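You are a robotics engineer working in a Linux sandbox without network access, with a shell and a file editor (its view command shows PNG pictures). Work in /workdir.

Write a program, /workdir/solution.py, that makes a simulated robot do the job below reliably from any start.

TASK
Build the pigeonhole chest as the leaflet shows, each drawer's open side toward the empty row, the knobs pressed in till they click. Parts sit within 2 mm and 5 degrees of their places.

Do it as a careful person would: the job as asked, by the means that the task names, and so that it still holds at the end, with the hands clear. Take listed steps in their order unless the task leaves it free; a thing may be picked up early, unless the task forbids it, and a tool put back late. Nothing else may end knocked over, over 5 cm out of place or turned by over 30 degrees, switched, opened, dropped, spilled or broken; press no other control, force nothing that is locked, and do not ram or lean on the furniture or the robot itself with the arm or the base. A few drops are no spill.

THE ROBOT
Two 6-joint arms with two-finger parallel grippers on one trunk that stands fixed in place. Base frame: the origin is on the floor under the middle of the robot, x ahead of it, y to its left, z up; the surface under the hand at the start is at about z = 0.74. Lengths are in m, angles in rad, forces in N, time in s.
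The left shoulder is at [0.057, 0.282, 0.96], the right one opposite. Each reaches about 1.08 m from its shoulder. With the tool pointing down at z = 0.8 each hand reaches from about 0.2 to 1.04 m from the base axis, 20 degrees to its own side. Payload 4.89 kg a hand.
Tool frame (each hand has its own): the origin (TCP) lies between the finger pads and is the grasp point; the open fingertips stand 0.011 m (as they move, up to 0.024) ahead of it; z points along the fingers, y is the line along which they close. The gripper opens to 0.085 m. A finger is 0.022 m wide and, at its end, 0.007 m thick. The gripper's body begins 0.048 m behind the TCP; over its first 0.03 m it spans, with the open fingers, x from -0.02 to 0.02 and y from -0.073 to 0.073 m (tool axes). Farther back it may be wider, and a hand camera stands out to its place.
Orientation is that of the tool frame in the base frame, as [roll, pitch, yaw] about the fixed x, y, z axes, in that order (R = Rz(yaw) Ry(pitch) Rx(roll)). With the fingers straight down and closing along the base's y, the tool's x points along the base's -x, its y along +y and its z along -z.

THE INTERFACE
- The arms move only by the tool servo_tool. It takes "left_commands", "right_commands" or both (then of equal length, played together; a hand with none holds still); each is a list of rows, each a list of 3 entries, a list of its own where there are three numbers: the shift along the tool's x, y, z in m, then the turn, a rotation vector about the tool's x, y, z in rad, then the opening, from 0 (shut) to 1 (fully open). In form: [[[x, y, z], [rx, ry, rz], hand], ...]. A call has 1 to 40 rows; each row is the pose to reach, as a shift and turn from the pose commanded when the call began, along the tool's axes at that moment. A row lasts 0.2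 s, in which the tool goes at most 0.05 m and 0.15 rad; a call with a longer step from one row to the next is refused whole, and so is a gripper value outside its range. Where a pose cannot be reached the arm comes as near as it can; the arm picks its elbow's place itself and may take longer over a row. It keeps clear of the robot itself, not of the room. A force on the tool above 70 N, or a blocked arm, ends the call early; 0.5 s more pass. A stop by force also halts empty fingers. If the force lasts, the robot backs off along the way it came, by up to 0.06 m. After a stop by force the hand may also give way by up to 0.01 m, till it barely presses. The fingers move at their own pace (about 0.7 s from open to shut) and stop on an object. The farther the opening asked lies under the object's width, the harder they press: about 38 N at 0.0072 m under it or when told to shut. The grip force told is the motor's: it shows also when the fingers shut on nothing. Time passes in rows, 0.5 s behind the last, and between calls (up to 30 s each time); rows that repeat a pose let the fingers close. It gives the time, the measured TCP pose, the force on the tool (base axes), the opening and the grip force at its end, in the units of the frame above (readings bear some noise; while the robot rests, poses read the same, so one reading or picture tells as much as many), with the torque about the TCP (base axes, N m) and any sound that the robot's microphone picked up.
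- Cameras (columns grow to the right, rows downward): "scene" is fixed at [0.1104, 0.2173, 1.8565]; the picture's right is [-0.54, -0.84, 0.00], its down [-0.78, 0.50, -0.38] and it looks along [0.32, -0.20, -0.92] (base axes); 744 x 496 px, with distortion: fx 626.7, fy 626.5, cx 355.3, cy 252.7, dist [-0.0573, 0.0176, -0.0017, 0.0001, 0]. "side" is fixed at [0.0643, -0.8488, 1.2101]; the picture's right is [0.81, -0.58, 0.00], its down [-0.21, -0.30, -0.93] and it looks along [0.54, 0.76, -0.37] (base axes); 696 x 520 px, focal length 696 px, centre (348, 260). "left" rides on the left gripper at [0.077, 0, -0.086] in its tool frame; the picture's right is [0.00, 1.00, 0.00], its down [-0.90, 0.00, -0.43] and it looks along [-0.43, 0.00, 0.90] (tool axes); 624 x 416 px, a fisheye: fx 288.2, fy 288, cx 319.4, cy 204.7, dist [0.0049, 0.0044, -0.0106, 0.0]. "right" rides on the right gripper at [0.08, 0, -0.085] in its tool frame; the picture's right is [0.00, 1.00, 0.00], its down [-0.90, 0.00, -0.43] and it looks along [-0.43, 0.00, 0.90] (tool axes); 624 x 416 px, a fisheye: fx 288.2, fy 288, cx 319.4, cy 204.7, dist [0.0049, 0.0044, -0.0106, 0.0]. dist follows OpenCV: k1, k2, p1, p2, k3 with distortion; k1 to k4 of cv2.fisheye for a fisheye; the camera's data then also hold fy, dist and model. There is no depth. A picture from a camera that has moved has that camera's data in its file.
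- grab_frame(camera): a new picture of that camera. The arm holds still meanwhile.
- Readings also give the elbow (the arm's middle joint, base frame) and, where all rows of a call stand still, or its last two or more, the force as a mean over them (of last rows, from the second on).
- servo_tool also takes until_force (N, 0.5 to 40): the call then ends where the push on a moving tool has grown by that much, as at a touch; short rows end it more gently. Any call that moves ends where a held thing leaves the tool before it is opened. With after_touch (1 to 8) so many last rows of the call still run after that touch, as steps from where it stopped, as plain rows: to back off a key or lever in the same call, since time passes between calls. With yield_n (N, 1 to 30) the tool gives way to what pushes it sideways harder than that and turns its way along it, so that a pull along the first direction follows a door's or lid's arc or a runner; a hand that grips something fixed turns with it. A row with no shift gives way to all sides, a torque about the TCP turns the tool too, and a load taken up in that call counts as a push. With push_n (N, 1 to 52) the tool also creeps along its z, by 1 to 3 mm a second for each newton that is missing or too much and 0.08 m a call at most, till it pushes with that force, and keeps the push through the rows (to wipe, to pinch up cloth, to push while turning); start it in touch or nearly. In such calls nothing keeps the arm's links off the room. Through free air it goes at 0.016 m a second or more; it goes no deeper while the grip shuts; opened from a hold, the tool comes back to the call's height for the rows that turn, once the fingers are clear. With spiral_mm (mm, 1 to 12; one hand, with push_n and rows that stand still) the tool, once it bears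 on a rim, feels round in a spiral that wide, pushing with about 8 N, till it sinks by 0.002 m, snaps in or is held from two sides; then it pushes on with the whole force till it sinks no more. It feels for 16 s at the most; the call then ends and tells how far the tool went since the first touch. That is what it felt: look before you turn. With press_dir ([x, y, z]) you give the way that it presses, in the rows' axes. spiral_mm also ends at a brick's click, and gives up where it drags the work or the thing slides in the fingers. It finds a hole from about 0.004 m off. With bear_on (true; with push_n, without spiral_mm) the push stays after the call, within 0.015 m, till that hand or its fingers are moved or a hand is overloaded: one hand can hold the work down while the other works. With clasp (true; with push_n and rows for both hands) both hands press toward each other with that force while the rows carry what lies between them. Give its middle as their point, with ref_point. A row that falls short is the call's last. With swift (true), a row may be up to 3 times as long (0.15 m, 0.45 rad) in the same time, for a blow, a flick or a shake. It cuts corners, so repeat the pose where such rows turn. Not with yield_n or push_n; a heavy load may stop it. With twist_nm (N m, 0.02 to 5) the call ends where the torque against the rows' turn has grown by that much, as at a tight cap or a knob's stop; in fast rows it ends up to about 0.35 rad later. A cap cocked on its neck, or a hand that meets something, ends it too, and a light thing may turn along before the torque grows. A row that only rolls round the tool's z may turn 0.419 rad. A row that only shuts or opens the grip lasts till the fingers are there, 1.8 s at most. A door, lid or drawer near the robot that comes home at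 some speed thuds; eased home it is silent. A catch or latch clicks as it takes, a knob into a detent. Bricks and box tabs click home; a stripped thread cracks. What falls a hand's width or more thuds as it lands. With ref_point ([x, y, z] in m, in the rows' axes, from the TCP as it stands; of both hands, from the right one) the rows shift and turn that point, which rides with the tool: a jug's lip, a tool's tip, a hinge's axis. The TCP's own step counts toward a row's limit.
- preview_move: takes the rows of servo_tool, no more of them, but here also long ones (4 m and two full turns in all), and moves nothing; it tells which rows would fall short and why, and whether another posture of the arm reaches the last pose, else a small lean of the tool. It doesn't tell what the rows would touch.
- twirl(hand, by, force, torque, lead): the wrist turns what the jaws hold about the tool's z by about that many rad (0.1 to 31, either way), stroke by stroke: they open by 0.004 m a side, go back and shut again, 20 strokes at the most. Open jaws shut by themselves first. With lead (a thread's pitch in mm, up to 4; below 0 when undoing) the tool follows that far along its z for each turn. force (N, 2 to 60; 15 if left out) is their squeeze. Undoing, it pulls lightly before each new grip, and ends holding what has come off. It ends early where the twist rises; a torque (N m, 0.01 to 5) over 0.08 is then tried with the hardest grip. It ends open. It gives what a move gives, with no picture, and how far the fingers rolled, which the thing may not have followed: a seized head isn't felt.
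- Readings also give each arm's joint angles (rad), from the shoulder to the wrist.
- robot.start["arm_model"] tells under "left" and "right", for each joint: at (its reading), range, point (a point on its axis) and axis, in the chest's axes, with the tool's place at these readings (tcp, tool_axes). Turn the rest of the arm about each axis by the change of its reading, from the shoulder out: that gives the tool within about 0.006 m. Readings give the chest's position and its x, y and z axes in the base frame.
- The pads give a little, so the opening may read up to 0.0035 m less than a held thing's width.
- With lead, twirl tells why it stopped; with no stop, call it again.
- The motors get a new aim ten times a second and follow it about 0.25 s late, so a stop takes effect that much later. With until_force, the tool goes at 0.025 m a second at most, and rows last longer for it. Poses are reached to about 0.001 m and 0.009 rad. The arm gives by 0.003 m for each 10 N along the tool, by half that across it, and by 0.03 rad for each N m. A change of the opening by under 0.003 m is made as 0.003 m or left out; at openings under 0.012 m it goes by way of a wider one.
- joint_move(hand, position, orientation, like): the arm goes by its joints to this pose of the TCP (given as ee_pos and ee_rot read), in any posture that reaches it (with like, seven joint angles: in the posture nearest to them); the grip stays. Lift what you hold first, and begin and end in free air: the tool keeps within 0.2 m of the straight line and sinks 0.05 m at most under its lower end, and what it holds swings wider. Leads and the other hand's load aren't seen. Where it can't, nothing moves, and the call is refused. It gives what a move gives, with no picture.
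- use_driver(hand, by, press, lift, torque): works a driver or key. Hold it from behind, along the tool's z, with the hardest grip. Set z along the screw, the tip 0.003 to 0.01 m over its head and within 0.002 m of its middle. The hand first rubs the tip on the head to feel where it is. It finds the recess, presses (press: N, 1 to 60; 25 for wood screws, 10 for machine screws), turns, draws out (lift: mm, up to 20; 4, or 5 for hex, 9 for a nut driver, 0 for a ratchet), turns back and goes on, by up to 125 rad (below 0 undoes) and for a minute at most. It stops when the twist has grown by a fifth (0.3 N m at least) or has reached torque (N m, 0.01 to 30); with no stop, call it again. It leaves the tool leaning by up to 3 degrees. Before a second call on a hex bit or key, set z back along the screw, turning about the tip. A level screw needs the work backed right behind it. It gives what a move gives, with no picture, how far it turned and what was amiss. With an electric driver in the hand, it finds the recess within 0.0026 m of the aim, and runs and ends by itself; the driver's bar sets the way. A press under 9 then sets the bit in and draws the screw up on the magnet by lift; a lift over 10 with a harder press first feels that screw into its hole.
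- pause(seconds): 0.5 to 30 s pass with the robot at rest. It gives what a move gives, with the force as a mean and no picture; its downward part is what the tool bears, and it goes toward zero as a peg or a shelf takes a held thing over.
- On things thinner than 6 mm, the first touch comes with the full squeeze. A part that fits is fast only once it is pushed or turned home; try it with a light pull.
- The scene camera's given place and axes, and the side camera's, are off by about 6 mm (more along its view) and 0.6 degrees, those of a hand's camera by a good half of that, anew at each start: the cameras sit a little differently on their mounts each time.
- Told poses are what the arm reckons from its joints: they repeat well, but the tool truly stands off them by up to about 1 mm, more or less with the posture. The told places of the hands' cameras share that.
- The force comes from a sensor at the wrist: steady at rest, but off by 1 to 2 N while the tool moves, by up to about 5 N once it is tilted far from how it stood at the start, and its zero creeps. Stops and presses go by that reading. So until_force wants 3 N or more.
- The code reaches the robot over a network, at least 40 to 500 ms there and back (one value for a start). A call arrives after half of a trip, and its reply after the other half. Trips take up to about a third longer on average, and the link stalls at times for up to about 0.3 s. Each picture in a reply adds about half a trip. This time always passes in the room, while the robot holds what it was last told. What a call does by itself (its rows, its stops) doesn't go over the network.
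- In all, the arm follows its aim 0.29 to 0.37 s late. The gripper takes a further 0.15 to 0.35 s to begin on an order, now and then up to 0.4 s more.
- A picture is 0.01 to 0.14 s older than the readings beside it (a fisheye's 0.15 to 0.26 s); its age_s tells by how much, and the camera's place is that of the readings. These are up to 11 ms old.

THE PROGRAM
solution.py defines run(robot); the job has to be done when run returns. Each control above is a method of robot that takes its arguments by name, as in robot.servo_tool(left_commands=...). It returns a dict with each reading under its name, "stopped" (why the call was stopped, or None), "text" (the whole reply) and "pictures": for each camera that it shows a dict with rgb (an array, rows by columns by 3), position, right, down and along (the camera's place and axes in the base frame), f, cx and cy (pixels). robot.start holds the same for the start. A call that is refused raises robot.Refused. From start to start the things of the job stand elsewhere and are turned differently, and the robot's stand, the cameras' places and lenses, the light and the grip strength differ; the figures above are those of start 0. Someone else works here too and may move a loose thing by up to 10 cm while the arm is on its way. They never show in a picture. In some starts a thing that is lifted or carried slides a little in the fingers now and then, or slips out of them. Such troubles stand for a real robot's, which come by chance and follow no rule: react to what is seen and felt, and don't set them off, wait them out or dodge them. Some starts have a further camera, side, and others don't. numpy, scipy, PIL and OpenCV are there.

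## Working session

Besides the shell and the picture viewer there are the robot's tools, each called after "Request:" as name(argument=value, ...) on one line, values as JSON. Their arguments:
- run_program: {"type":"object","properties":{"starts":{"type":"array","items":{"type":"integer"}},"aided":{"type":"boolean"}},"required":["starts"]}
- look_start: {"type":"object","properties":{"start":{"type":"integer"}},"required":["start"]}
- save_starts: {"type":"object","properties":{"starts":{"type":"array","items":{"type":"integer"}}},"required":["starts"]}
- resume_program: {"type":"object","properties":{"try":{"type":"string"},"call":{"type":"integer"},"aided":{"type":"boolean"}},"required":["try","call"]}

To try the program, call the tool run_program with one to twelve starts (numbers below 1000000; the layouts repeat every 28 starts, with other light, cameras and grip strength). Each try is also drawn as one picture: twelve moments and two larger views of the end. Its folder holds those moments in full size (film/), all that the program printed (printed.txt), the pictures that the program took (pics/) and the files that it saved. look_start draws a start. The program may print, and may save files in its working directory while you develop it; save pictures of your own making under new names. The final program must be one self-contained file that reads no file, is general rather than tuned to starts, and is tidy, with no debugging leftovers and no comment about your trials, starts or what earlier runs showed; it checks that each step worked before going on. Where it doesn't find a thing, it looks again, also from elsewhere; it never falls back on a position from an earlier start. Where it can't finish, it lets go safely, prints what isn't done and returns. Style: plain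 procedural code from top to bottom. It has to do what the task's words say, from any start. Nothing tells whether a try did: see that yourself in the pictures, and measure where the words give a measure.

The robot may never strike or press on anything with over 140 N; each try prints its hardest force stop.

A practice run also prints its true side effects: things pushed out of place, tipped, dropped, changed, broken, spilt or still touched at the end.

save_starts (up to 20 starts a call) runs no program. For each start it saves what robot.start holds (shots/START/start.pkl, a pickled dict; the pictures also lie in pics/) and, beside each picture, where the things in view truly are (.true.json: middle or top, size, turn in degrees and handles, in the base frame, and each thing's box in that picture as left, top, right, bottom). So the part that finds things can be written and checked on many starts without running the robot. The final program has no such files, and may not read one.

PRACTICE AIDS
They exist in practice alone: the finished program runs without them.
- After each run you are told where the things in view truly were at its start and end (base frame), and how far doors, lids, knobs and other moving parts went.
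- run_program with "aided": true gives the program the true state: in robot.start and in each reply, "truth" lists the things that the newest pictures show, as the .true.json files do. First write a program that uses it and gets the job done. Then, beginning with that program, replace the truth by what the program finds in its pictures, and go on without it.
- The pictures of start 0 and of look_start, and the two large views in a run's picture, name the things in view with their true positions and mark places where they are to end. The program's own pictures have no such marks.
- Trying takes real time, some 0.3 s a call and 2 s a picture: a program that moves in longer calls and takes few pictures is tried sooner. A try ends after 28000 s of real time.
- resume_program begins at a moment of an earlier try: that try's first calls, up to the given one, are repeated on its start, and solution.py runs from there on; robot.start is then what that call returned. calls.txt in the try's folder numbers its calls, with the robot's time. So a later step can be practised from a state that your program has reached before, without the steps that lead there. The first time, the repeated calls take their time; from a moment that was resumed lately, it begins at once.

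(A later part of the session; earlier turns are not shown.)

```bash
cd /workdir && cat src/d_see.py src/e_scene.py
```

```text
# ---------------------------------------------------------------- pictures

REDNESS = np.float32([1, -1.6, 0.6])    # of the logarithms of red, green and blue; wood has more than the table


def camera_pose(picture):
    T = pose(picture["position"])
    T[:3, :3] = Rotation.from_matrix(np.array([picture[a] for a in ("right", "down", "along")]).T).as_matrix()
    return T


def make_view(hand, picture, grippers):
    rgb = np.asarray(picture["rgb"], np.float32)
    logs = np.log(cv2.GaussianBlur(rgb, (0, 0), 0.8) + 4)
    told = camera_pose(picture)
    view = dict(picture, hand=hand, grippers=grippers, told=told, tool=told @ inv(state["mount"][hand]),
                light=(rgb / 255) ** 1.6, logs=logs, red=logs @ REDNESS)
    red, seen, _ = from_above(view, view["red"], TABLE, told[:3, 3], 0.3, 0.005)
    return dict(view, table_red=np.percentile(red[seen > 0], 15) if seen.any() else 0.0)


def eye(view):
    return view["told"] @ state["mount_error"][view["hand"]]


def pixels(view, points):
    """Where points, given in the camera's frame, show in the fisheye picture."""
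    r = np.hypot(points[..., 0], points[..., 1]) + 1e-12
    t = np.arctan2(r, points[..., 2])
    scale = t * np.polyval(np.r_[view["dist"][::-1], 1.0], np.minimum(t, 1.2) ** 2) / r
    return np.stack([view["cx"] + view["f"] * points[..., 0] * scale,
                     view["cy"] + view["fy"] * points[..., 1] * scale], -1)


def in_picture(view, uv, margin=4):
    rows, columns = view["red"].shape
    round_part = np.hypot(uv[..., 0] - view["cx"], uv[..., 1] - view["cy"]) < 1.03 * view["f"] - margin
    return round_part & (uv > margin).all(-1) & (uv < (columns - margin, rows - margin)).all(-1)


def sample(image, uv):
    uv = uv.astype(np.float32)
    return cv2.remap(image, uv[..., 0], uv[..., 1], cv2.INTER_LINEAR, borderMode=cv2.BORDER_REPLICATE)


def hidden(source, points, boxes, grow):
    """Which points a box hides from the source."""
    ray = (points - source)[:, None]
    ray = np.where(np.abs(ray) < 1e-9, 1e-9, ray)
    a, b = (boxes[:, 0] - grow - source) / ray, (boxes[:, 1] + grow - source) / ray
    enter, leave = np.minimum(a, b).max(2), np.maximum(a, b).min(2)
    return ((enter < leave) & (enter < 1) & (enter > 0)).any(1)


def unhidden(view, points, things):
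    """Which points (base frame) none of the things hides from the camera."""
    seen = np.ones(len(points), bool)
    for one in things:
        back = inv(one["pose"])
        seen[seen] = ~hidden((back @ eye(view))[:3, 3], carry(back, points[seen]), SHAPES[one["kind"]]["boxes"], -2e-4)
    return seen


def in_sight(view, points, things):
    """Which points (base frame) the picture shows, with the grippers and the things in the way."""
    seen = in_picture(view, pixels(view, carry(inv(eye(view)), points)))
    for hand, (T, opening) in view["grippers"].items():
        boxes = gripper_boxes(opening)[:-2 if hand == view["hand"] else None]
        seen[seen] = ~hidden((inv(T) @ eye(view))[:3, 3], carry(inv(T), points[seen]), boxes, (0.0015, 0.0005, 0.0015))
    return seen & unhidden(view, points, things)


# ---------------------------------------------------------------- fitting shapes to the edges in pictures

def knob_edges(source):
    """The outline of a knob as seen from a point in its own frame and, from near by, its rims too."""
    across, side = np.hypot(*source[1:]), np.arctan2(source[2], source[1])
    edges = []
    for (u, r), (u2, r2) in zip(KNOB_PROFILE[1:-1], KNOB_PROFILE[2:]):
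        if r != 0.005 and (u, r) != (0.015, 0.004):
            edges.append(ring(0, 0, 1000 * u, 1000 * r, int(3600 * r))[:, [2, 0, 1, 5, 3, 4]])
        grazing = (r + (r2 - r) * (source[0] - u) / (u2 - u)) / across if u2 > u else 1.0
        for a in side + np.arccos(grazing) * np.array([-1, 1]) if abs(grazing) < 1 else ():
            ends = [1000 * np.array([x, y * np.cos(a), y * np.sin(a)]) for x, y in ((u, r), (u2, r2))]
            edges.append(edge(*ends, 1.2))
    edges = np.vstack(edges)
    back = source - edges[:, :3]
    back /= np.linalg.norm(back, axis=1, keepdims=True)
    behind = 0.025 if np.linalg.norm(source) > 0.21 else 0.0
    path = edges[:, None, :3] + np.arange(-behind, 0.025, 0.0005)[:, None] * back[:, None]
    radius = np.interp(path[..., 0], *KNOB_PROFILE.T, left=0, right=0)
    return edges[(np.hypot(path[..., 1], path[..., 2]) > radius - 0.00015).all(1)]


def outline(view, parts, others, whole=False):
    """The edge points of some parts that a picture shows (or would show whole), in the frame of the first part."""
    edges = []
    for part in parts:
        own, T = SHAPES[part["kind"]]["edges"], inv(parts[0]["pose"]) @ part["pose"]
        if part["kind"] == "knob":
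            own = knob_edges((inv(part["pose"]) @ eye(view))[:3, 3])
        edges.append(np.hstack([carry(T, own[:, :3]), own[:, 3:] @ T[:3, :3].T]))
    edges = np.vstack(edges)
    points = carry(parts[0]["pose"], edges[:, :3])
    return edges[unhidden(view, points, parts) if whole else in_sight(view, points, parts + others)]


def crossings(view, edges, T, reach):
    """For edge points posed in the camera's frame: pixels, normals, and the contrast along each normal."""
    uv = pixels(view, carry(T, edges[:, :3]))
    along = pixels(view, carry(T, edges[:, :3] + 1e-4 * edges[:, 3:])) - uv
    along /= np.linalg.norm(along, axis=1, keepdims=True) + 1e-12
    normal = along[:, ::-1] * (-1, 1)
    steps = np.arange(-4 * reach - 3, 4 * reach + 4) / 4
    centre = uv[:, None] + steps[:, None] * normal[:, None]
    light = sum(sample(view["light"], centre + k * along[:, None]) for k in (-1, 0, 1)) / 3
    level = gaussian_filter1d(light.sum(2), 20, axis=1, mode="nearest")[:, 3:-3]
    return uv, normal, np.linalg.norm(light[:, 6:] - light[:, :-6], axis=2) / (level + 0.05) ** 0.6


def nearest_edge(contrast, reach):
    """How many pixels off the best edge lies on each normal, and how far to trust it."""
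    steps = np.arange(-4 * reach, 4 * reach + 1) / 4
    peaks = np.pad((contrast[:, 1:-1] >= contrast[:, :-2]) & (contrast[:, 1:-1] > contrast[:, 2:]), ((0, 0), (1, 1)))
    merit = peaks * contrast / (contrast + 0.15) * np.exp(-(steps / reach) ** 2)
    best = merit.argmax(1)
    top = contrast[np.arange(len(best)), best] * (merit.max(1) > 0)
    mass = np.maximum(contrast - 0.7 * top[:, None], 0) * (np.abs(steps - steps[best, None]) < 1.3)
    return mass @ steps / (mass.sum(1) + 1e-9), np.clip((top - 0.025) / 0.08, 0, 1)


def slopes(view, edges, posed, x, normal):
    """How many pixels each edge point moves along its normal for each of the unknowns."""
    shifted = [pixels(view, carry(posed(x + 1e-5 * e, view), edges[:, :3])) for e in np.eye(len(x) + 1)[:, 1:]]
    return np.stack([((uv - shifted[0]) * normal).sum(1) / 1e-5 for uv in shifted[1:]], 1)


def sweep(sights, posed, x, spans):
    """The unknowns, among all within the spans, that lay the most edge points on edges."""
    rates = [slopes(v, e, posed, x, crossings(v, e, posed(x, v), 1)[1]) for v, e in sights]
    pace = 1.3 / (np.sqrt((np.vstack(rates) ** 2).mean(0)) + 1e-9)
    axes = [np.linspace(-s, s, 2 * min(int(np.ceil(s / p)), 14) + 1) for s, p in zip(spans, pace)]
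    trials = np.stack(np.meshgrid(*axes), -1).reshape(-1, len(x))
    votes = np.zeros(len(trials))
    for (view, edges), rate in zip(sights, rates):
        reach = int(min((np.abs(rate) @ spans).max(), 60)) + 2
        contrast = crossings(view, edges, posed(x, view), reach)[2]
        merit = gaussian_filter1d(contrast / (contrast + 0.1), 2, axis=1)
        for row, r in zip(merit, rate):
            votes += row[np.clip(4 * (trials @ r + reach) + 0.5, 0, 8 * reach).astype(int)]
    votes *= 1 - 0.02 * ((trials / (spans + 1e-9)) ** 2).sum(1)
    return x + trials[votes.argmax()]


def polish(sights, posed, x, spread, reaches=(4, 3, 2, 2)):
    """Refines the unknowns. Also returns the share of the edge points that then lie on an edge."""
    for reach in reaches:
        rates, offs, trusts = [], [], []
        for view, edges in sights:
            _, normal, contrast = crossings(view, edges, posed(x, view), reach)
            off, trust = nearest_edge(contrast, reach)
            rates, offs, trusts = rates + [slopes(view, edges, posed, x, normal)], offs + [off], trusts + [trust]
        rate, off, trust = np.vstack(rates), np.concatenate(offs), np.concatenate(trusts)
        step = np.zeros(len(x))
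        for scale in np.geomspace(reach, reach / 5, 6):
            weight = trust / (1 + ((off - rate @ step) / scale) ** 2)
            step = np.linalg.solve(rate.T * weight @ rate + np.diag(spread ** -2.0),
                                   rate.T * weight @ off - x / spread ** 2)
        x = x + step
    on_edge = np.minimum(2 * trust, 1) * (np.abs(off - rate @ step) < 0.8)
    return x, float(np.mean(np.minimum(on_edge, np.minimum(np.roll(on_edge, 1), np.roll(on_edge, 2)))))


def fit(views, parts, others, spans, spread):
    """The first part's pose that suits the pictures, and how well. Spans and spread go by its own axes."""
    T, quality = parts[0]["pose"], 0.0
    spans, spread = np.array(spans, float), np.array(spread, float)
    sights = [(view, outline(view, parts, others)) for view in views]
    sights = [(view, edges) for view, edges in sights if len(edges) > 12]
    if not sights:
        return T, quality

    def posed(x, view):
        return inv(eye(view)) @ T @ pose(x[:3], x[3:])

    x = sweep(sights, posed, np.zeros(6), spans) if spans.any() else np.zeros(6)
    x, quality = polish(sights, posed, x, spread)
    return T @ pose(x[:3], x[3:]), quality


# ---------------------------------------------------------------- searching the table

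def from_above(view, image, height, centre, half, cell):
    """A picture laid out on a level plane: rows go along x, columns along y. Also where it is valid."""
    xs, ys = (c + np.arange(-half, half + cell / 2, cell) for c in centre[:2])
    points = np.stack(np.broadcast_arrays(xs[:, None], ys[None], height), -1)
    uv = pixels(view, carry(inv(eye(view)), points))
    few = points[::4, ::4]
    seen = in_sight(view, few.reshape(-1, 3), []).reshape(few.shape[:2]).astype(np.uint8)
    seen = cv2.resize(cv2.erode(seen, np.ones((3, 3))), points.shape[1::-1], interpolation=cv2.INTER_NEAREST)
    return sample(image, uv), seen.astype(np.float32), points


def edge_field(logs):
    """Edge strength by twice the direction across the edge (two channels), and the rise in redness (two more)."""
    gx, gy = (cv2.Sobel(logs, cv2.CV_32F, k, 1 - k) / 8 for k in (0, 1))
    xx, yy, xy = (gx * gx).sum(2), (gy * gy).sum(2), (gx * gy).sum(2)
    rise = np.dstack([gx @ REDNESS, gy @ REDNESS])
    return np.dstack([np.dstack([xx - yy, 2 * xy]) / (xx + yy + 0.003)[..., None],
                      rise / (np.linalg.norm(rise, axis=2, keepdims=True) + 0.02)])


def stencil(edges, yaw, cell):
    """Level edge points, which have the wood to their left, as a kernel for edge_field."""
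    points = carry(flat(0, 0, 0, yaw), edges[:, :3])[:, :2] / cell
    size = int(np.abs(points).max()) + 4
    a = np.arctan2(edges[:, 4], edges[:, 3]) + yaw + np.pi / 2
    kernel = np.zeros((2 * size + 1, 2 * size + 1, 4), np.float32)
    np.add.at(kernel, tuple(np.round(points + size).astype(int).T),
              np.c_[np.cos(2 * a), np.sin(2 * a), np.cos(a), np.sin(a)])
    return cv2.GaussianBlur(kernel, (0, 0), 0.8) / len(edges)


def sightings(view, kind, base, centre, half, count):
    """The level poses at which a shape's mark shows best in a picture, the best first."""
    edges = SHAPES[kind]["mark"]
    size = np.linalg.norm(edges[:, :2], axis=1).max()
    cell = np.clip(size / 25, 0.0015, 0.003)
    widest = {"knob": np.pi, "easel": 0.4}.get(kind, np.pi / 2)
    yaws = np.arange(-widest, widest, 2 * cell / size)
    logs, seen, points = from_above(view, view["logs"], base + edges[0, 2], centre, half + size, cell)
    field = edge_field(logs) * seen[..., None]
    scores = []
    for yaw in yaws:
        kernel = stencil(edges, yaw, cell)
        scores.append(sum(cv2.filter2D(field[..., k], -1, kernel[..., k], borderType=cv2.BORDER_CONSTANT)
                          for k in range(2 if kind == "case" else 4)))
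    which, score = np.argmax(scores, 0), np.max(scores, 0)
    score[np.abs(points[..., :2] - centre[:2]).max(2) > half] = 0
    rows, columns = np.nonzero((score == cv2.dilate(score, np.ones((9, 9)))) & (score > 0.08))
    order = np.argsort(-score[rows, columns])[:count]
    return [flat(*points[r, c, :2], base, yaws[which[r, c]]) for r, c in zip(rows[order], columns[order])]


def redness(views, points, others):
    """The middle redness of those points that show."""
    values = [sample(view["red"], pixels(view, carry(inv(eye(view)), points))[None])[0][in_sight(view, points, others)]
              - view["table_red"] for view in views]
    return np.median(np.concatenate(values)) if sum(map(len, values)) else 0.0


def thing(kind, T):
    return {"kind": kind, "pose": T}


def overlap(one, others):
    """How far the middle line of a thing reaches into the footprints of the others."""
    ends = SHAPES[one["kind"]]["boxes"][:, :, 0]
    points = carry(one["pose"], np.outer(np.linspace(ends.min(), ends.max(), 9), (1, 0, 0)))
    depths = [-1.0]
    for other in others:
        corners = SHAPES[other["kind"]]["boxes"].reshape(-1, 3)
        footprint = np.array([[np.r_[corners.min(0)[:2], -1], np.r_[corners.max(0)[:2], 1]]])
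        depths.append(depth_in(footprint, carry(inv(other["pose"]), points)).max())
    return max(depths)


def has_colour(views, one, others):
    """Whether a thing is as much redder than the table as its wood should be."""
    if one["kind"] == "knob":
        a = np.arange(0, 6.2, 0.3)
        inside = carry(one["pose"], [(u, y, 0.0) for u in (-0.003, 0, 0.003, 0.007, 0.012) for y in (-0.002, 0.002)])
        around = carry(one["pose"], np.c_[0.006 + 0.022 * np.cos(a), 0.017 * np.sin(a), 0 * a])
        return redness(views, inside, others) - min(redness(views, around, others), 0.06)
    inside = carry(one["pose"], SHAPES[one["kind"]]["mark"][:, :3] * (0.7, 0.5, 1.0))
    return redness(views, inside, others)


def settle(views, one, others, span=0.004, turned=True):
    """Fits a thing that rests on the table or in the rack."""
    kind, T = one["kind"], one["pose"]
    size = np.linalg.norm(SHAPES[kind]["mark"][:, :2], axis=1).max()
    spans = (span, 0.04 if kind == "easel" else span, 0, 0, 0, min(span / size, 0.3))
    spread = (0.01, 0.01, 0.0003, 0.002, 0.002, 0.1)
    starts = [T, T @ flat(0, 0, 0, np.pi / 2)] if kind == "drawer" and turned else [T]
    if kind == "knob":
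        spread = (0.01, 0.01, 0.0005, 0.001, 0.008, 0.2)
        starts = [flat(*T[:2, 3], TABLE + z, yaw_of(T)) @ pose(vector=(0, dip, 0)) for z, dip in KNOB_RESTS]
    T, quality = max((fit(views, [thing(kind, S)], others, spans, spread) for S in starts), key=lambda f: f[1])
    if kind == "knob":
< truncated lines 293-301 >
...ts, less if much of it is hidden."""
    seen = settle([view], one, others)
    least, most = {"drawer": (0.11, 1), "strip": (0.13, 1), "knob": (0.03, 0.2)}.get(one["kind"], (-1, 1))
    showing = len(outline(view, [seen], others)) / len(outline(view, [seen], [], whole=True))
    return dict(seen, showing=showing,
                merit=seen["quality"] * min(showing / 0.7, 1) * (least < has_colour([view], seen, others) < most))


def distinct(found):
    """The surest of the finds that overlap, the surest first."""
    kept = []
    for one in sorted(found, key=lambda f: -f["merit"]):
        if one["merit"] > 0.3 and overlap(one, kept) < -0.002:
            kept.append(one)
    return kept


def search(views, kind, others, centre=None, half=0.24, count=12):
    """The things of a kind that the pictures show, around a place or under the cameras."""
    base = TABLE + {"shelf": 0.006, "upright": 0.006, "knob": 0.01}.get(kind, 0.0)
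    return distinct([judge(view, thing(kind, T), others) for view in views
                     for T in sightings(view, kind, base, eye(view)[:3, 3] if centre is None else centre, half, count)
                     if overlap(thing(kind, T), others) < 0.008])


# ---------------------------------------------------------------- what is known of the room

def chest():
    """The case, and the parts that are in it."""
    return [thing("case", state["case"])] + [thing(kind, state["case"] @ T) for kind, T in state["built"]]


def around(but=None):
    """All that is known to be beside the chest."""
    return [one for one in state["fixed"] + state["loose"] if one is not but]


def forget(one):
    state["loose"] = [other for other in state["loose"] if other is not one]


@lru_cache(maxsize=200)
def gripper_points(millimetres):
    points = []
    for low, high in gripper_boxes(millimetres / 1000):
        axes = [np.linspace(a, b, int((b - a) / 0.006) + 2) for a, b in zip(low, high)]
        grid = np.stack(np.meshgrid(*axes), -1).reshape(-1, 3)
        points.append(grid[(np.isclose(grid, low) | np.isclose(grid, high)).sum(1) > 1])
    return np.vstack(points)


def room(T, width, things):
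    """How far the gripper at a pose and an opening stays from the things, up to 0.05."""
    points, least = carry(T, gripper_points(round(1000 * width))), 0.05
    for one in things:
        shape, own = SHAPES[one["kind"]], carry(inv(one["pose"]), points)
        corners = shape["boxes"].reshape(-1, 3)
        near = own[depth_in(np.array([[corners.min(0), corners.max(0)]]), own) > -least]
        if len(near):
            edges = carry(inv(T) @ one["pose"], shape["edges"][:, :3])
            least = min(least, -depth_in(shape["boxes"], near).max(), -depth_in(gripper_boxes(width), edges).max())
    return least


def lowest(T, width):
    return carry(T, gripper_points(round(1000 * width)))[:, 2].min()


# ---------------------------------------------------------------- getting about and looking

SAFE_HEIGHT = 0.925
PARK = {"left": tool((0.42, 0.45, 1.05), 0.0), "right": tool((0.42, -0.45, 1.05), 0.0)}


def other_hand(hand):
    return HANDS[hand == "left"]


def travel(hand, goal):
    """Goes to a pose once the other hand is out of the way."""
    other = other_hand(hand)
    if gap(state["aim"][other], PARK[other]) > 0.02:
        fly(other, PARK[other])
    return fly(hand, goal)


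def fly(hand, goal):
    """Goes to a pose over everything on the table and round the easel."""
    start = state["aim"][hand]
    way = [within_reach(hand, raised(T, max(SAFE_HEIGHT - T[2, 3], 0))) for T in (start, goal)]
    if np.abs(twist(inv(start) @ goal)[3:]).max() < 0.1 and gap(start, goal) < 0.012:
        way = []
    for easel in [one for one in state["fixed"] if one["kind"] == "easel" and way]:
        if min(room(T, FULL_OPENING, [easel]) for T in line(hand, *way)) < 0.03:
            front = easel["pose"][0, 3] - 0.05
            way[1:1] = [pose((min(front - T[0, 3], 0), 0, 0)) @ T for T in way]
    return move(hand, *way, goal, rest=2)


def look(hand):
    picture = state["robot"].grab_frame(camera=hand)["pictures"][hand]
    return make_view(hand, picture, {h: (measured(h), float(reading(h, "grip_width"))) for h in HANDS})


def look_at(hand, place, height, yaw=None, lean=0.0):
    """A picture from so high over a place, which then shows above the fingers."""
    place = np.array(place[:3], float)
    T = tool((0, 0, 0), heading(hand, place) if yaw is None else yaw, lean)
    ray = T[:3, :3] @ (-np.sin(0.19), 0, np.cos(0.19))
    T[:3, 3] = place + ray * height / ray[2] - T[:3, :3] @ state["mount"][hand][:3, 3]
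    T = within_reach(hand, T)
    while room(T, state["grip"][hand], state["fixed"]) < 0.02 or lowest(T, state["grip"][hand]) < 0.85:
        T = within_reach(hand, raised(T, 0.01))
    travel(hand, T)
    return look(hand)


def nearer_hand(place):
    return "left" if place[1] > 0 else "right"


def levelled(T, like=None):
    """A pose flat on the table; of the two half turns, the one nearer to another pose."""
    yaw = yaw_of(T) if like is None else yaw_of(like) + wrap(2 * (yaw_of(T) - yaw_of(like))) / 2
    return flat(T[0, 3], T[1, 3], TABLE, yaw)


LOOSELY = (0.02, 0.02, 0.01, 0.03, 0.03, 0.05)


def spot_case(view, guess):
    """The case as one picture shows it, even through a camera that sits askew, and how sure that is."""
    T, _ = fit([view], [thing("case", guess)], [], (0.016, 0.016, 0.012, 0, 0, 0), LOOSELY)
    return fit([view], [thing("case", T)], [], np.zeros(6), LOOSELY)


def quarter_turns(poses):
    return [T @ flat(0, 0, 0, yaw) for T in poses for yaw in (0, np.pi / 2)]


def calibrate(hand):
    """Finds the case, and from four pictures of it how the camera really sits on the hand."""
    for centre in ((0.62, 0.0), (0.52, 0.1), (0.72, -0.1), (0.62, 0.0)):
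        view = look_at(hand, (*centre, TABLE), 0.5, 0.0, -0.2)
        spots = [spot_case(view, T) for T in quarter_turns(sightings(view, "case", TABLE, centre, 0.25, 4))]
        case, quality = max(spots + [(None, 0.0)], key=lambda spot: spot[1])
        if quality < 0.5:
            continue
        case = levelled(case)
        views = [look_at(hand, raised(case, 0.076)[:3, 3], height, heading(hand, case[:3, 3]) + yaw, lean)
                 for yaw, lean, height in ((0, 0.2, 0.28), (1.5, 0, 0.22), (0, -0.4, 0.23), (-1.5, 0, 0.22))]
        spots = [spot_case(view, case) for view in views]
        if min(quality for _, quality in spots) < 0.5:
            continue
        corners = np.array([(x, y, 0.076) for x in (-0.1, 0.1) for y in (-0.1, 0.1)])
        seen = [carry(inv(eye(view)) @ T, corners) for view, (T, _) in zip(views, spots)]
        spread = np.array([0.006] * 3 + [0.01] * 3 + [0.02, 0.02, 0.05])

        def posed(x, view):
            return inv(view["told"] @ pose(x[:3], x[3:6])) @ case @ flat(x[6], x[7], 0, x[8])

        def misses(x):
            return np.r_[np.ravel([carry(posed(x, view), corners) for view in views] - np.array(seen)) / 5e-4, x / spread]

        x = least_squares(misses, np.zeros(9), x_scale=spread, loss="soft_l1").x
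        if np.abs(misses(x)[:-9]).max() > 6:
            continue
        state["mount_error"][hand] = pose(x[:3], x[3:6])
        state["case"] = case @ flat(x[6], x[7], 0, x[8])
        x, _ = polish([(view, outline(view, chest(), [])) for view in views], posed, x, spread, (3, 2, 2))
        state["mount_error"][hand] = pose(x[:3], x[3:6])
        return views
    raise GiveUp("the case was not found")


CLOSELY = (0.005, 0.005, 0.001, 0.003, 0.003, 0.03)


def see_case(view, in_the_way=()):
    """The case's pose as this very picture has it, or None if it is no longer near where it was."""
    T, quality = fit([view], chest(), around() + list(in_the_way), (0.004, 0.004, 0, 0, 0, 0.03), CLOSELY)
    note("case", quality, twist(inv(state["case"]) @ T))
    return T if quality > 0.42 else None


def find_case(hand):
    """Looks at the case from above and finds it anew if it has been moved. Returns the picture and the case in it."""
    last = state["case"]
    for yaw, height in ((0, 0.24), (1.2, 0.3), (-1.2, 0.36)):
        view = look_at(hand, raised(last, 0.076)[:3, 3], height, heading(hand, last[:3, 3]) + yaw)
        fits = [fit([view], chest(), around(), (0.004, 0.004, 0, 0, 0, 0.03), CLOSELY)]
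        for T in quarter_turns(sightings(view, "case", TABLE, last[:3, 3], 0.15, 5)) if fits[0][1] < 0.65 else ():
            state["case"] = levelled(T, last)
            fits.append(fit([view], chest(), [], (0.006, 0.006, 0, 0, 0, 0.03), CLOSELY))
        T, quality = max(fits, key=lambda f: f[1])
        note("find case", quality, twist(inv(last) @ T))
        state["case"] = levelled(T) if quality > 0.5 else last
        if quality > 0.5:
            return view, T
    raise GiveUp("the case was lost from sight")


def find_boards(views, block):
    """The rack beside the block, and the boards that stand in it."""
    best, others = (0.0, []), chest() + [block]
    for side in (0, np.pi):
        rack = levelled(block["pose"]) @ flat(0, 0, 0, side) @ pose((0, 0.16, 0))
        boards = [thing(kind, rack @ pose((0, y, 0.006)))
                  for kind, y in (("shelf", -0.06), ("shelf", -0.02), ("upright", 0.02), ("upright", 0.06))]
        T, quality = fit(views, boards, others, (0.015, 0.015, 0, 0, 0, 0.03), (0.01, 0.01, 3e-4, 0.002, 0.002, 0.05))
        shift = T @ inv(boards[0]["pose"])
        best = max(best, (quality, [thing(one["kind"], shift @ one["pose"]) for one in [thing("rack", rack)] + boards]),
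                   key=lambda b: b[0])
    return best[1] if best[0] > 0.4 else []


def find_table(views):
    """The edges of the table top, as half planes."""
    bare = False
    for view in views:
        red, seen, points = from_above(view, view["red"], TABLE, (0.6, 0.0), 0.75, 0.005)
        near = np.linalg.norm(points[..., :2] - eye(view)[:2, 3], axis=2) < 0.35
        bare = bare | (near & (seen > 0) & (np.abs(red - view["table_red"]) < 0.035))
    _, labels = cv2.connectedComponents(cv2.morphologyEx(bare.astype(np.uint8), cv2.MORPH_OPEN, np.ones((7, 7))))
    sizes = np.bincount(labels.ravel())[1:]
    return ConvexHull(points[np.isin(labels, 1 + np.nonzero(sizes > 0.2 * sizes.max())[0])][:, :2]).equations


def inside_table(points):
    """How far points lie within the edges of the table."""
    return -(points[:, :2] @ state["table"][:, :2].T + state["table"][:, 2]).max(1)


def overview(hand, yaw=0.0):
    """Three pictures that cover a hand's half of the table."""
    (x, y), side = state["case"][:2, 3], 1 if hand == "left" else -1
    return [look_at(hand, (x + dx, y / 2 + side * dy, TABLE), 0.38, side * yaw, -0.2)
            for dx, dy in ((-0.13, 0.08), (-0.1, 0.36), (0.14, 0.36))]


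NUMBER = {"shelf": 2, "upright": 2, "strip": 2, "drawer": 6, "knob": 6}


def of_kind(kind):
    return [one for one in state["loose"] if one["kind"] == kind]


def take_stock(views, kinds=("drawer", "strip", "knob")):
    """Brings the list of loose parts up to date with new pictures."""
    for kind in kinds:
        others = chest() + [one for one in around() if one["kind"] != kind]
        found = search(views, kind, others, count={"strip": 5, "knob": 25}.get(kind, 12))
        for one in of_kind(kind):
            again = [judge(view, one, chest() + around(one)) for view in views if gap(eye(view), one["pose"]) < 0.24]
            found += [seen for seen in again if seen["showing"] > 0.7] or [one]
            forget(one)
        wanted = NUMBER[kind] - sum(built == kind for built, _ in state["built"])
        note("stock", kind, wanted, *["%.2f(%.0f,%.0f)" % (f["merit"], *1000 * f["pose"][:2, 3]) for f in distinct(found)[:wanted + 2]])
        state["loose"] += distinct(found)[:wanted]


def survey():
    """Looks the table over with both hands and notes all that is on it."""
    views = []
    for hand in HANDS[::-1]:
        views += calibrate(hand)[:1] + overview(hand)
    state["table"] = find_table(views)
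    easels = search(views, "easel", chest(), state["case"][:3, 3] + (0.2, 0, 0), 0.2, 2)
    easels = [settle(views, one, chest()) for one in easels]
    state["fixed"] = sorted(easels, key=lambda one: -one["quality"])[:1]
    for block in search(views, "block", chest() + around(), count=2)[:1]:
        rack = find_boards(views, block)
        state["fixed"] += [block] + rack[:1]
        state["loose"] += rack[1:]
    take_stock(views)


def look_again(kind, place, turn_number):
    """New pictures, from other sides each time: of a place, and of the whole table if no such part is known."""
    yaw = (0.0, 1.2, -1.2, 0.6, -0.6)[turn_number % 5]
    hand = nearer_hand(state["case"][:3, 3] if place is None else place)
    find_case(hand)
    if place is not None:
        take_stock([look_at(hand, place, 0.28, heading(hand, place) + yaw + more) for more in (-0.7, 0.7)])
    if not of_kind(kind):
        take_stock(overview("left", yaw) + overview("right", yaw))


def openness(view, drawer):
    """How much the side of a drawer that faces the camera looks hollow: dark between two bright wall edges."""
    y = 0.0245 * np.sign((inv(drawer["pose"]) @ eye(view))[1, 3])

    def brightness(xs, zs):
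        points = carry(drawer["pose"], [(x / 1000, y, z / 1000) for x in xs for z in zs])
        values = sample(view["logs"], pixels(view, carry(inv(eye(view)), points))[None])[0].mean(1)
        return values[in_sight(view, points, chest() + around(drawer))]

    walls, middle = brightness((-25, 25), range(34, 55, 2)), brightness(range(-20, 21, 4), range(44, 57, 2))
    if len(walls) < 8 or len(middle) < 30:
        return None
    return np.median(walls) - np.median(middle) + brightness(range(-25, 26, 2), range(34, 57, 2)).std()


def face_drawer(drawer):
    """Looks at a drawer's sides and turns its pose so that the open one is toward its -y."""
    hand, scores = nearer_hand(drawer["pose"][:3, 3]), {}
    place = raised(drawer["pose"], 0.05)[:3, 3]
    ahead = heading(hand, place)
    for side in sorted((1, -1), key=lambda s: abs(wrap(yaw_of(drawer["pose"]) + s * np.pi / 2 - ahead))):
        facing = wrap(yaw_of(drawer["pose"]) + side * np.pi / 2 - ahead)
        outward = abs(facing) < 2.0
        view = look_at(hand, place, 0.16, ahead + facing + np.pi * (not outward), 0.5 if outward else -0.9)
        seen = settle([view], drawer, chest() + around(drawer), 0.006)
        if seen["quality"] < 0.4 or abs(wrap(yaw_of(seen["pose"]) - yaw_of(drawer["pose"]))) > 0.5:
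            raise Mishap("the drawer is not as it was seen before")
        drawer["pose"] = seen["pose"]
        score = openness(view, drawer)
        note("openness", side, outward, seen["quality"], score)
        scores[side] = 0.45 if score is None else score
        if abs(scores[side] - 0.45) > 0.2:
            break
    if sum(side * (score - 0.45) for side, score in scores.items()) < 0:
        drawer["pose"] = drawer["pose"] @ flat(0, 0, 0, np.pi)
    drawer["faced"] = True
```

```bash
cd /workdir && sed -n 284,305p src/d_see.py; cat src/f_work.py
```

```text
    size = np.linalg.norm(SHAPES[kind]["mark"][:, :2], axis=1).max()
    spans = (span, 0.04 if kind == "easel" else span, 0, 0, 0, min(span / size, 0.3))
    spread = (0.01, 0.01, 0.0003, 0.002, 0.002, 0.1)
    starts = [T, T @ flat(0, 0, 0, np.pi / 2)] if kind == "drawer" and turned else [T]
    if kind == "knob":
        spread = (0.01, 0.01, 0.0005, 0.001, 0.008, 0.2)
        starts = [flat(*T[:2, 3], TABLE + z, yaw_of(T)) @ pose(vector=(0, dip, 0)) for z, dip in KNOB_RESTS]
    T, quality = max((fit(views, [thing(kind, S)], others, spans, spread) for S in starts), key=lambda f: f[1])
    if kind == "knob":
        T, quality = fit(views, [thing(kind, T)], others, np.zeros(6), spread)
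    return dict(thing(kind, T), quality=quality)


KNOB_RESTS = ((0.01, 0.0), (0.0107, 0.267))


def judge(view, one, others):
    """A thing fitted to one picture, with its merit: how well it fits, less if much of it is hidden."""
    seen = settle([view], one, others)
    least, most = {"drawer": (0.11, 1), "strip": (0.13, 1), "knob": (0.03, 0.2)}.get(one["kind"], (-1, 1))
    showing = len(outline(view, [seen], others)) / len(outline(view, [seen], [], whole=True))
    return dict(seen, showing=showing,


# ---------------------------------------------------------------- planning

BOARDS = ("shelf", "upright")
WIDTH = {"shelf": 0.006, "upright": 0.006, "strip": 0.018, "drawer": 0.055, "knob": 0.02}
LIFT = {"shelf": 0.085, "upright": 0.085, "strip": 0.03, "drawer": 0.085, "knob": 0.03}


def grip_at(tips, yaw, lean, width, play=0.012, cost=0.0):
    """A way to hold a part: the tool's pose in the part's level frame, and the openings shut and before."""
    return {"tool": tool(tips, yaw, lean) @ pose((0, 0, -fingertip(width))), "width": width,
            "opening": width + play, "cost": cost}


def fitting_grips(kind):
    """The grips with which a part can be put into the chest."""
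    if kind == "knob":
        return [grip_at((0.0075, 0, -0.0003), np.pi, -0.87, 0.02)]
    if kind == "strip":
        return [grip_at((x, 0, 0.0018), yaw, 0, 0.018, cost=abs(x) * 12)
                for x in np.arange(-4, 5) * 0.023 for yaw in (0, np.pi)]
    height, yaws, play = (0.054, (-np.pi / 2, np.pi / 2), 0.012) if kind == "drawer" else (0.046, (0, np.pi), 0.016)
    return [grip_at((0, 0, height), yaw, lean, WIDTH[kind], play, abs(lean) * 3)
            for lean in (0, 0.15, -0.15, 0.3, -0.3) for yaw in yaws]


def moving_grips(kind):
    """The grips with which a drawer or a knob can be taken out of a tight spot."""
    if kind == "drawer":
        return [grip_at((0, 0, 0.056), k * np.pi / 2, lean, 0.055 if k % 2 else 0.049, 0.008, abs(lean))
                for k in range(4) for lean in (0, 0.25, -0.25)]
    grips = []
    for yaw in np.arange(24) * np.pi / 12:
        ends = np.outer((-1, 1), KNOB_PROFILE[:, 1]) * abs(np.cos(yaw)) - KNOB_PROFILE[:, 0] * np.sin(yaw)
        middle = (ends.max() + ends.min()) / 2 * np.array([-np.sin(yaw), np.cos(yaw)])
        cost = 0.6 * abs(np.sin(2 * yaw)) + 0.3 * abs(np.sin(yaw))
        for lean, aside in ((0, 0), (0, 0.004), (0, -0.004), (0.3, 0), (-0.3, 0), (0.3, -0.004), (-0.3, 0.004)):
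            tips = middle + aside * np.array([np.cos(yaw), np.sin(yaw)])
            grips.append(grip_at((*tips, 0.011 * abs(lean) - 0.007), yaw, lean, np.ptp(ends), 0.009,
                                 cost + abs(lean) + 60 * abs(aside)))
    return grips


def beside(one):
    """What a gripper has to keep clear of when it takes a part."""
    return chest() + around(one)


def ease(hand, T, grip, lift, things):
    """How well a hand can work at a pose: up to about 2, far below 0 if it cannot."""
    spare = min(slack(hand, T), slack(hand, raised(T, lift)))
    turned = abs(wrist_turn(hand, T))
    if spare < 0.012 or turned > 2.85:
        return -9.0
    free = min(room(T, grip[width], things) for width in ("width", "opening"))
    if free < 0.002:
        return -9.0
    return min(free / 0.01, 1) + min(spare / 0.05, 1) - 0.05 * turned ** 2 + 0.3 * min(spare, 0.3)


def ways_to_take(one, grips, T=None):
    """The hands and grips that can take a part (or could, if it lay at T), each with its ease, the best first."""
    frame = level_frame(one["pose"] if T is None else T)
    ways = [(ease(hand, frame @ grip["tool"], grip, LIFT[one["kind"]], beside(one)) - grip["cost"], hand, grip)
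            for hand in HANDS for grip in grips]
    return sorted([way for way in ways if way[0] > -5], key=lambda way: -way[0])


def choose(one, slots, T=None):
    """The best hand, grip and slot for bringing a part into the chest, with their ease, or None."""
    kind, plans = one["kind"], []
    for here, hand, grip in ways_to_take(one, fitting_grips(kind), T):
        for slot in slots:
            T = raised(state["case"] @ slot @ grip["tool"], 0.005)
            there = ease(hand, T, grip, LIFT[kind], state["fixed"] + (chest() if kind == "knob" else []))
            if kind == "knob":
                there += np.cos(tool_yaw(T) + (0.9 if hand == "left" else -0.9)) - 1
            plans += [(here + there, hand, grip, slot)] * int(there > -5)
    return max(plans, key=lambda plan: plan[0], default=None)


def distance_to(things, points):
    """How far each point on the table lies from the footprints of the things."""
    least = np.full(len(points), 1.0)
    for one in things:
        corners = carry(inv(level_frame(one["pose"])) @ one["pose"], SHAPES[one["kind"]]["boxes"].reshape(-1, 3))
        footprint = np.array([[np.r_[corners.min(0)[:2], -1], np.r_[corners.max(0)[:2], 1]]])
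        least = np.minimum(least, -depth_in(footprint, carry(inv(level_frame(one["pose"])), points)))
    return least


def free_spots(one):
    """Places on the table with room round them, the roomy and near ones first."""
    points = np.array([(x, y, TABLE) for x in np.arange(0.3, 0.9, 0.03) for y in np.arange(-0.6, 0.61, 0.03)])
    free = np.minimum(distance_to(beside(one), points), inside_table(points) + 0.03)
    merit = np.minimum(free, 0.11) - 0.05 * np.linalg.norm(points - one["pose"][:3, 3], axis=1)
    return [points[k] for k in np.argsort(-merit) if free[k] > 0.065]


# ---------------------------------------------------------------- taking and moving parts

def steer(hand, view, goal, **options):
    """Moves to a pose, allowing for how far the picture says the hand stands off its aim."""
    return move(hand, state["aim"][hand] @ inv(view["tool"]) @ goal, **options)


def check_hold(hand):
    if reading(hand, "grip_width") < state["load"]["width"] - min(0.008, state["load"]["width"] / 2):
        state["load"] = None
        raise Mishap("the part slipped out of the fingers")


def hover(hand, one, grip):
    """Brings the fingers to 0.02 m over a grip, by a close look at the part."""
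    state["grip"][hand] = grip["opening"]
    travel(hand, raised(level_frame(one["pose"]) @ grip["tool"], 0.05))
    view = look(hand)
    seen = settle([view], one, beside(one), 0.006, turned=False)
    note("hover", one["kind"], seen["quality"], twist(inv(one["pose"]) @ seen["pose"]))
    if seen["quality"] < 0.35:
        forget(one)
        raise Mishap("the part is not where it was")
    one["pose"] = seen["pose"]
    if steer(hand, view, raised(level_frame(one["pose"]) @ grip["tool"], 0.02), step=0.005, until_force=5):
        raise Mishap("something is in the way")


def grasp(hand, one, grip):
    """Takes a part and lifts it a little. Returns its pose in the tool frame."""
    hover(hand, one, grip)
    if move(hand, raised(state["aim"][hand], -0.02), step=0.003, until_force=4, rest=2):
        note("blocked", reading(hand, "wrist_force"))
        raise Mishap("something is in the way")
    width = set_grip(hand, 0.0)
    note("closed", width, float(reading(hand, "gripper_force")), reading(hand, "wrist_force"))
    if not min(grip["width"], WIDTH[one["kind"]]) - 0.003 < width < grip["width"] + 0.003:
        let_go(hand, width + 0.008)
        raise Mishap("the fingers did not close on the part")
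    forget(one)
    state["load"] = {"hand": hand, "part": one, "grip": grip, "width": width}
    move(hand, raised(state["aim"][hand], 0.03), step=0.008)
    check_hold(hand)
    return inv(grip["tool"]) @ inv(level_frame(one["pose"])) @ one["pose"]


def let_go(hand, opening):
    set_grip(hand, opening)
    state["load"] = None
    move(hand, raised(state["aim"][hand], 0.04), step=0.01)


def set_down(T):
    """Puts the held part on the table, its level frame at T."""
    hand, grip = state["load"]["hand"], state["load"]["grip"]
    travel(hand, raised(T @ grip["tool"], 0.03))
    check_hold(hand)
    move(hand, raised(T @ grip["tool"], -0.012), step=0.002, until_force=3)
    let_go(hand, grip["opening"] + 0.004)


def relocate(one, slots):
    """Moves a drawer or a knob to a free spot, turned so that it can be fitted from there."""
    for _, hand, grip in ways_to_take(one, moving_grips(one["kind"]))[:4]:
        for spot in free_spots(one)[:120:3]:
            options = []
            for yaw in np.arange(12) * np.pi / 6:
                T = flat(*spot[:2], one["pose"][2, 3], yaw)
                plan = ease(hand, T @ grip["tool"], grip, 0.03, beside(one)) > 1 and choose(one, slots, T)
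                options += [(plan[0], T)] if plan and plan[0] > 2.8 else []
            if options:
                T = max(options, key=lambda option: option[0])[1]
                note("relocate", hand, twist(grip["tool"]), twist(T))
                grasp(hand, one, grip)
                set_down(T)
                take_stock([look_at(hand, spot, 0.2)], [one["kind"]])
                return True
    return False


def drag(strip, slots):
    """Slides a strip under the fingertips to where it can be gripped."""
    rim = SHAPES["strip"]["mark"][::5, :3]
    presses = [grip_at((0, 0, 0.01), yaw, 0, 0.05, 0) for yaw in (np.pi / 2, -np.pi / 2)]
    for _, hand, press in ways_to_take(strip, presses):
        for distance in (0.025, 0.04, 0.06, 0.085, 0.11, 0.14):
            options = []
            for a in np.arange(16) * np.pi / 8:
                way = [strip["pose"] @ pose(d * np.array([np.cos(a), np.sin(a), 0])) for d in np.linspace(0.01, distance, 6)]
                points = np.vstack([carry(T, rim) for T in way])
                if (distance_to(beside(strip), points).min() > 0.003 and inside_table(points).min() > -0.01
                        and min(ease(hand, T @ press["tool"], press, 0.03, beside(strip)) for T in way) > -5):
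                    plan = choose(strip, slots, way[-1])
                    options += [(plan[0], way[-1])] if plan and plan[0] > 3.6 - 10 * distance else []
            if options:
                goal = max(options, key=lambda option: option[0])[1]
                note("drag", hand, twist(inv(strip["pose"]) @ goal))
                hover(hand, strip, press)
                move(hand, raised(state["aim"][hand], -0.025), step=0.002, until_force=4)
                move(hand, goal @ inv(strip["pose"]) @ state["aim"][hand], step=0.004, push_n=6)
                note("dragged", reading(hand, "wrist_force"))
                move(hand, raised(state["aim"][hand], 0.04), step=0.01)
                forget(strip)
                take_stock([look_at(hand, goal[:3, 3], 0.22)], ["strip"])
                return True
    return False
```

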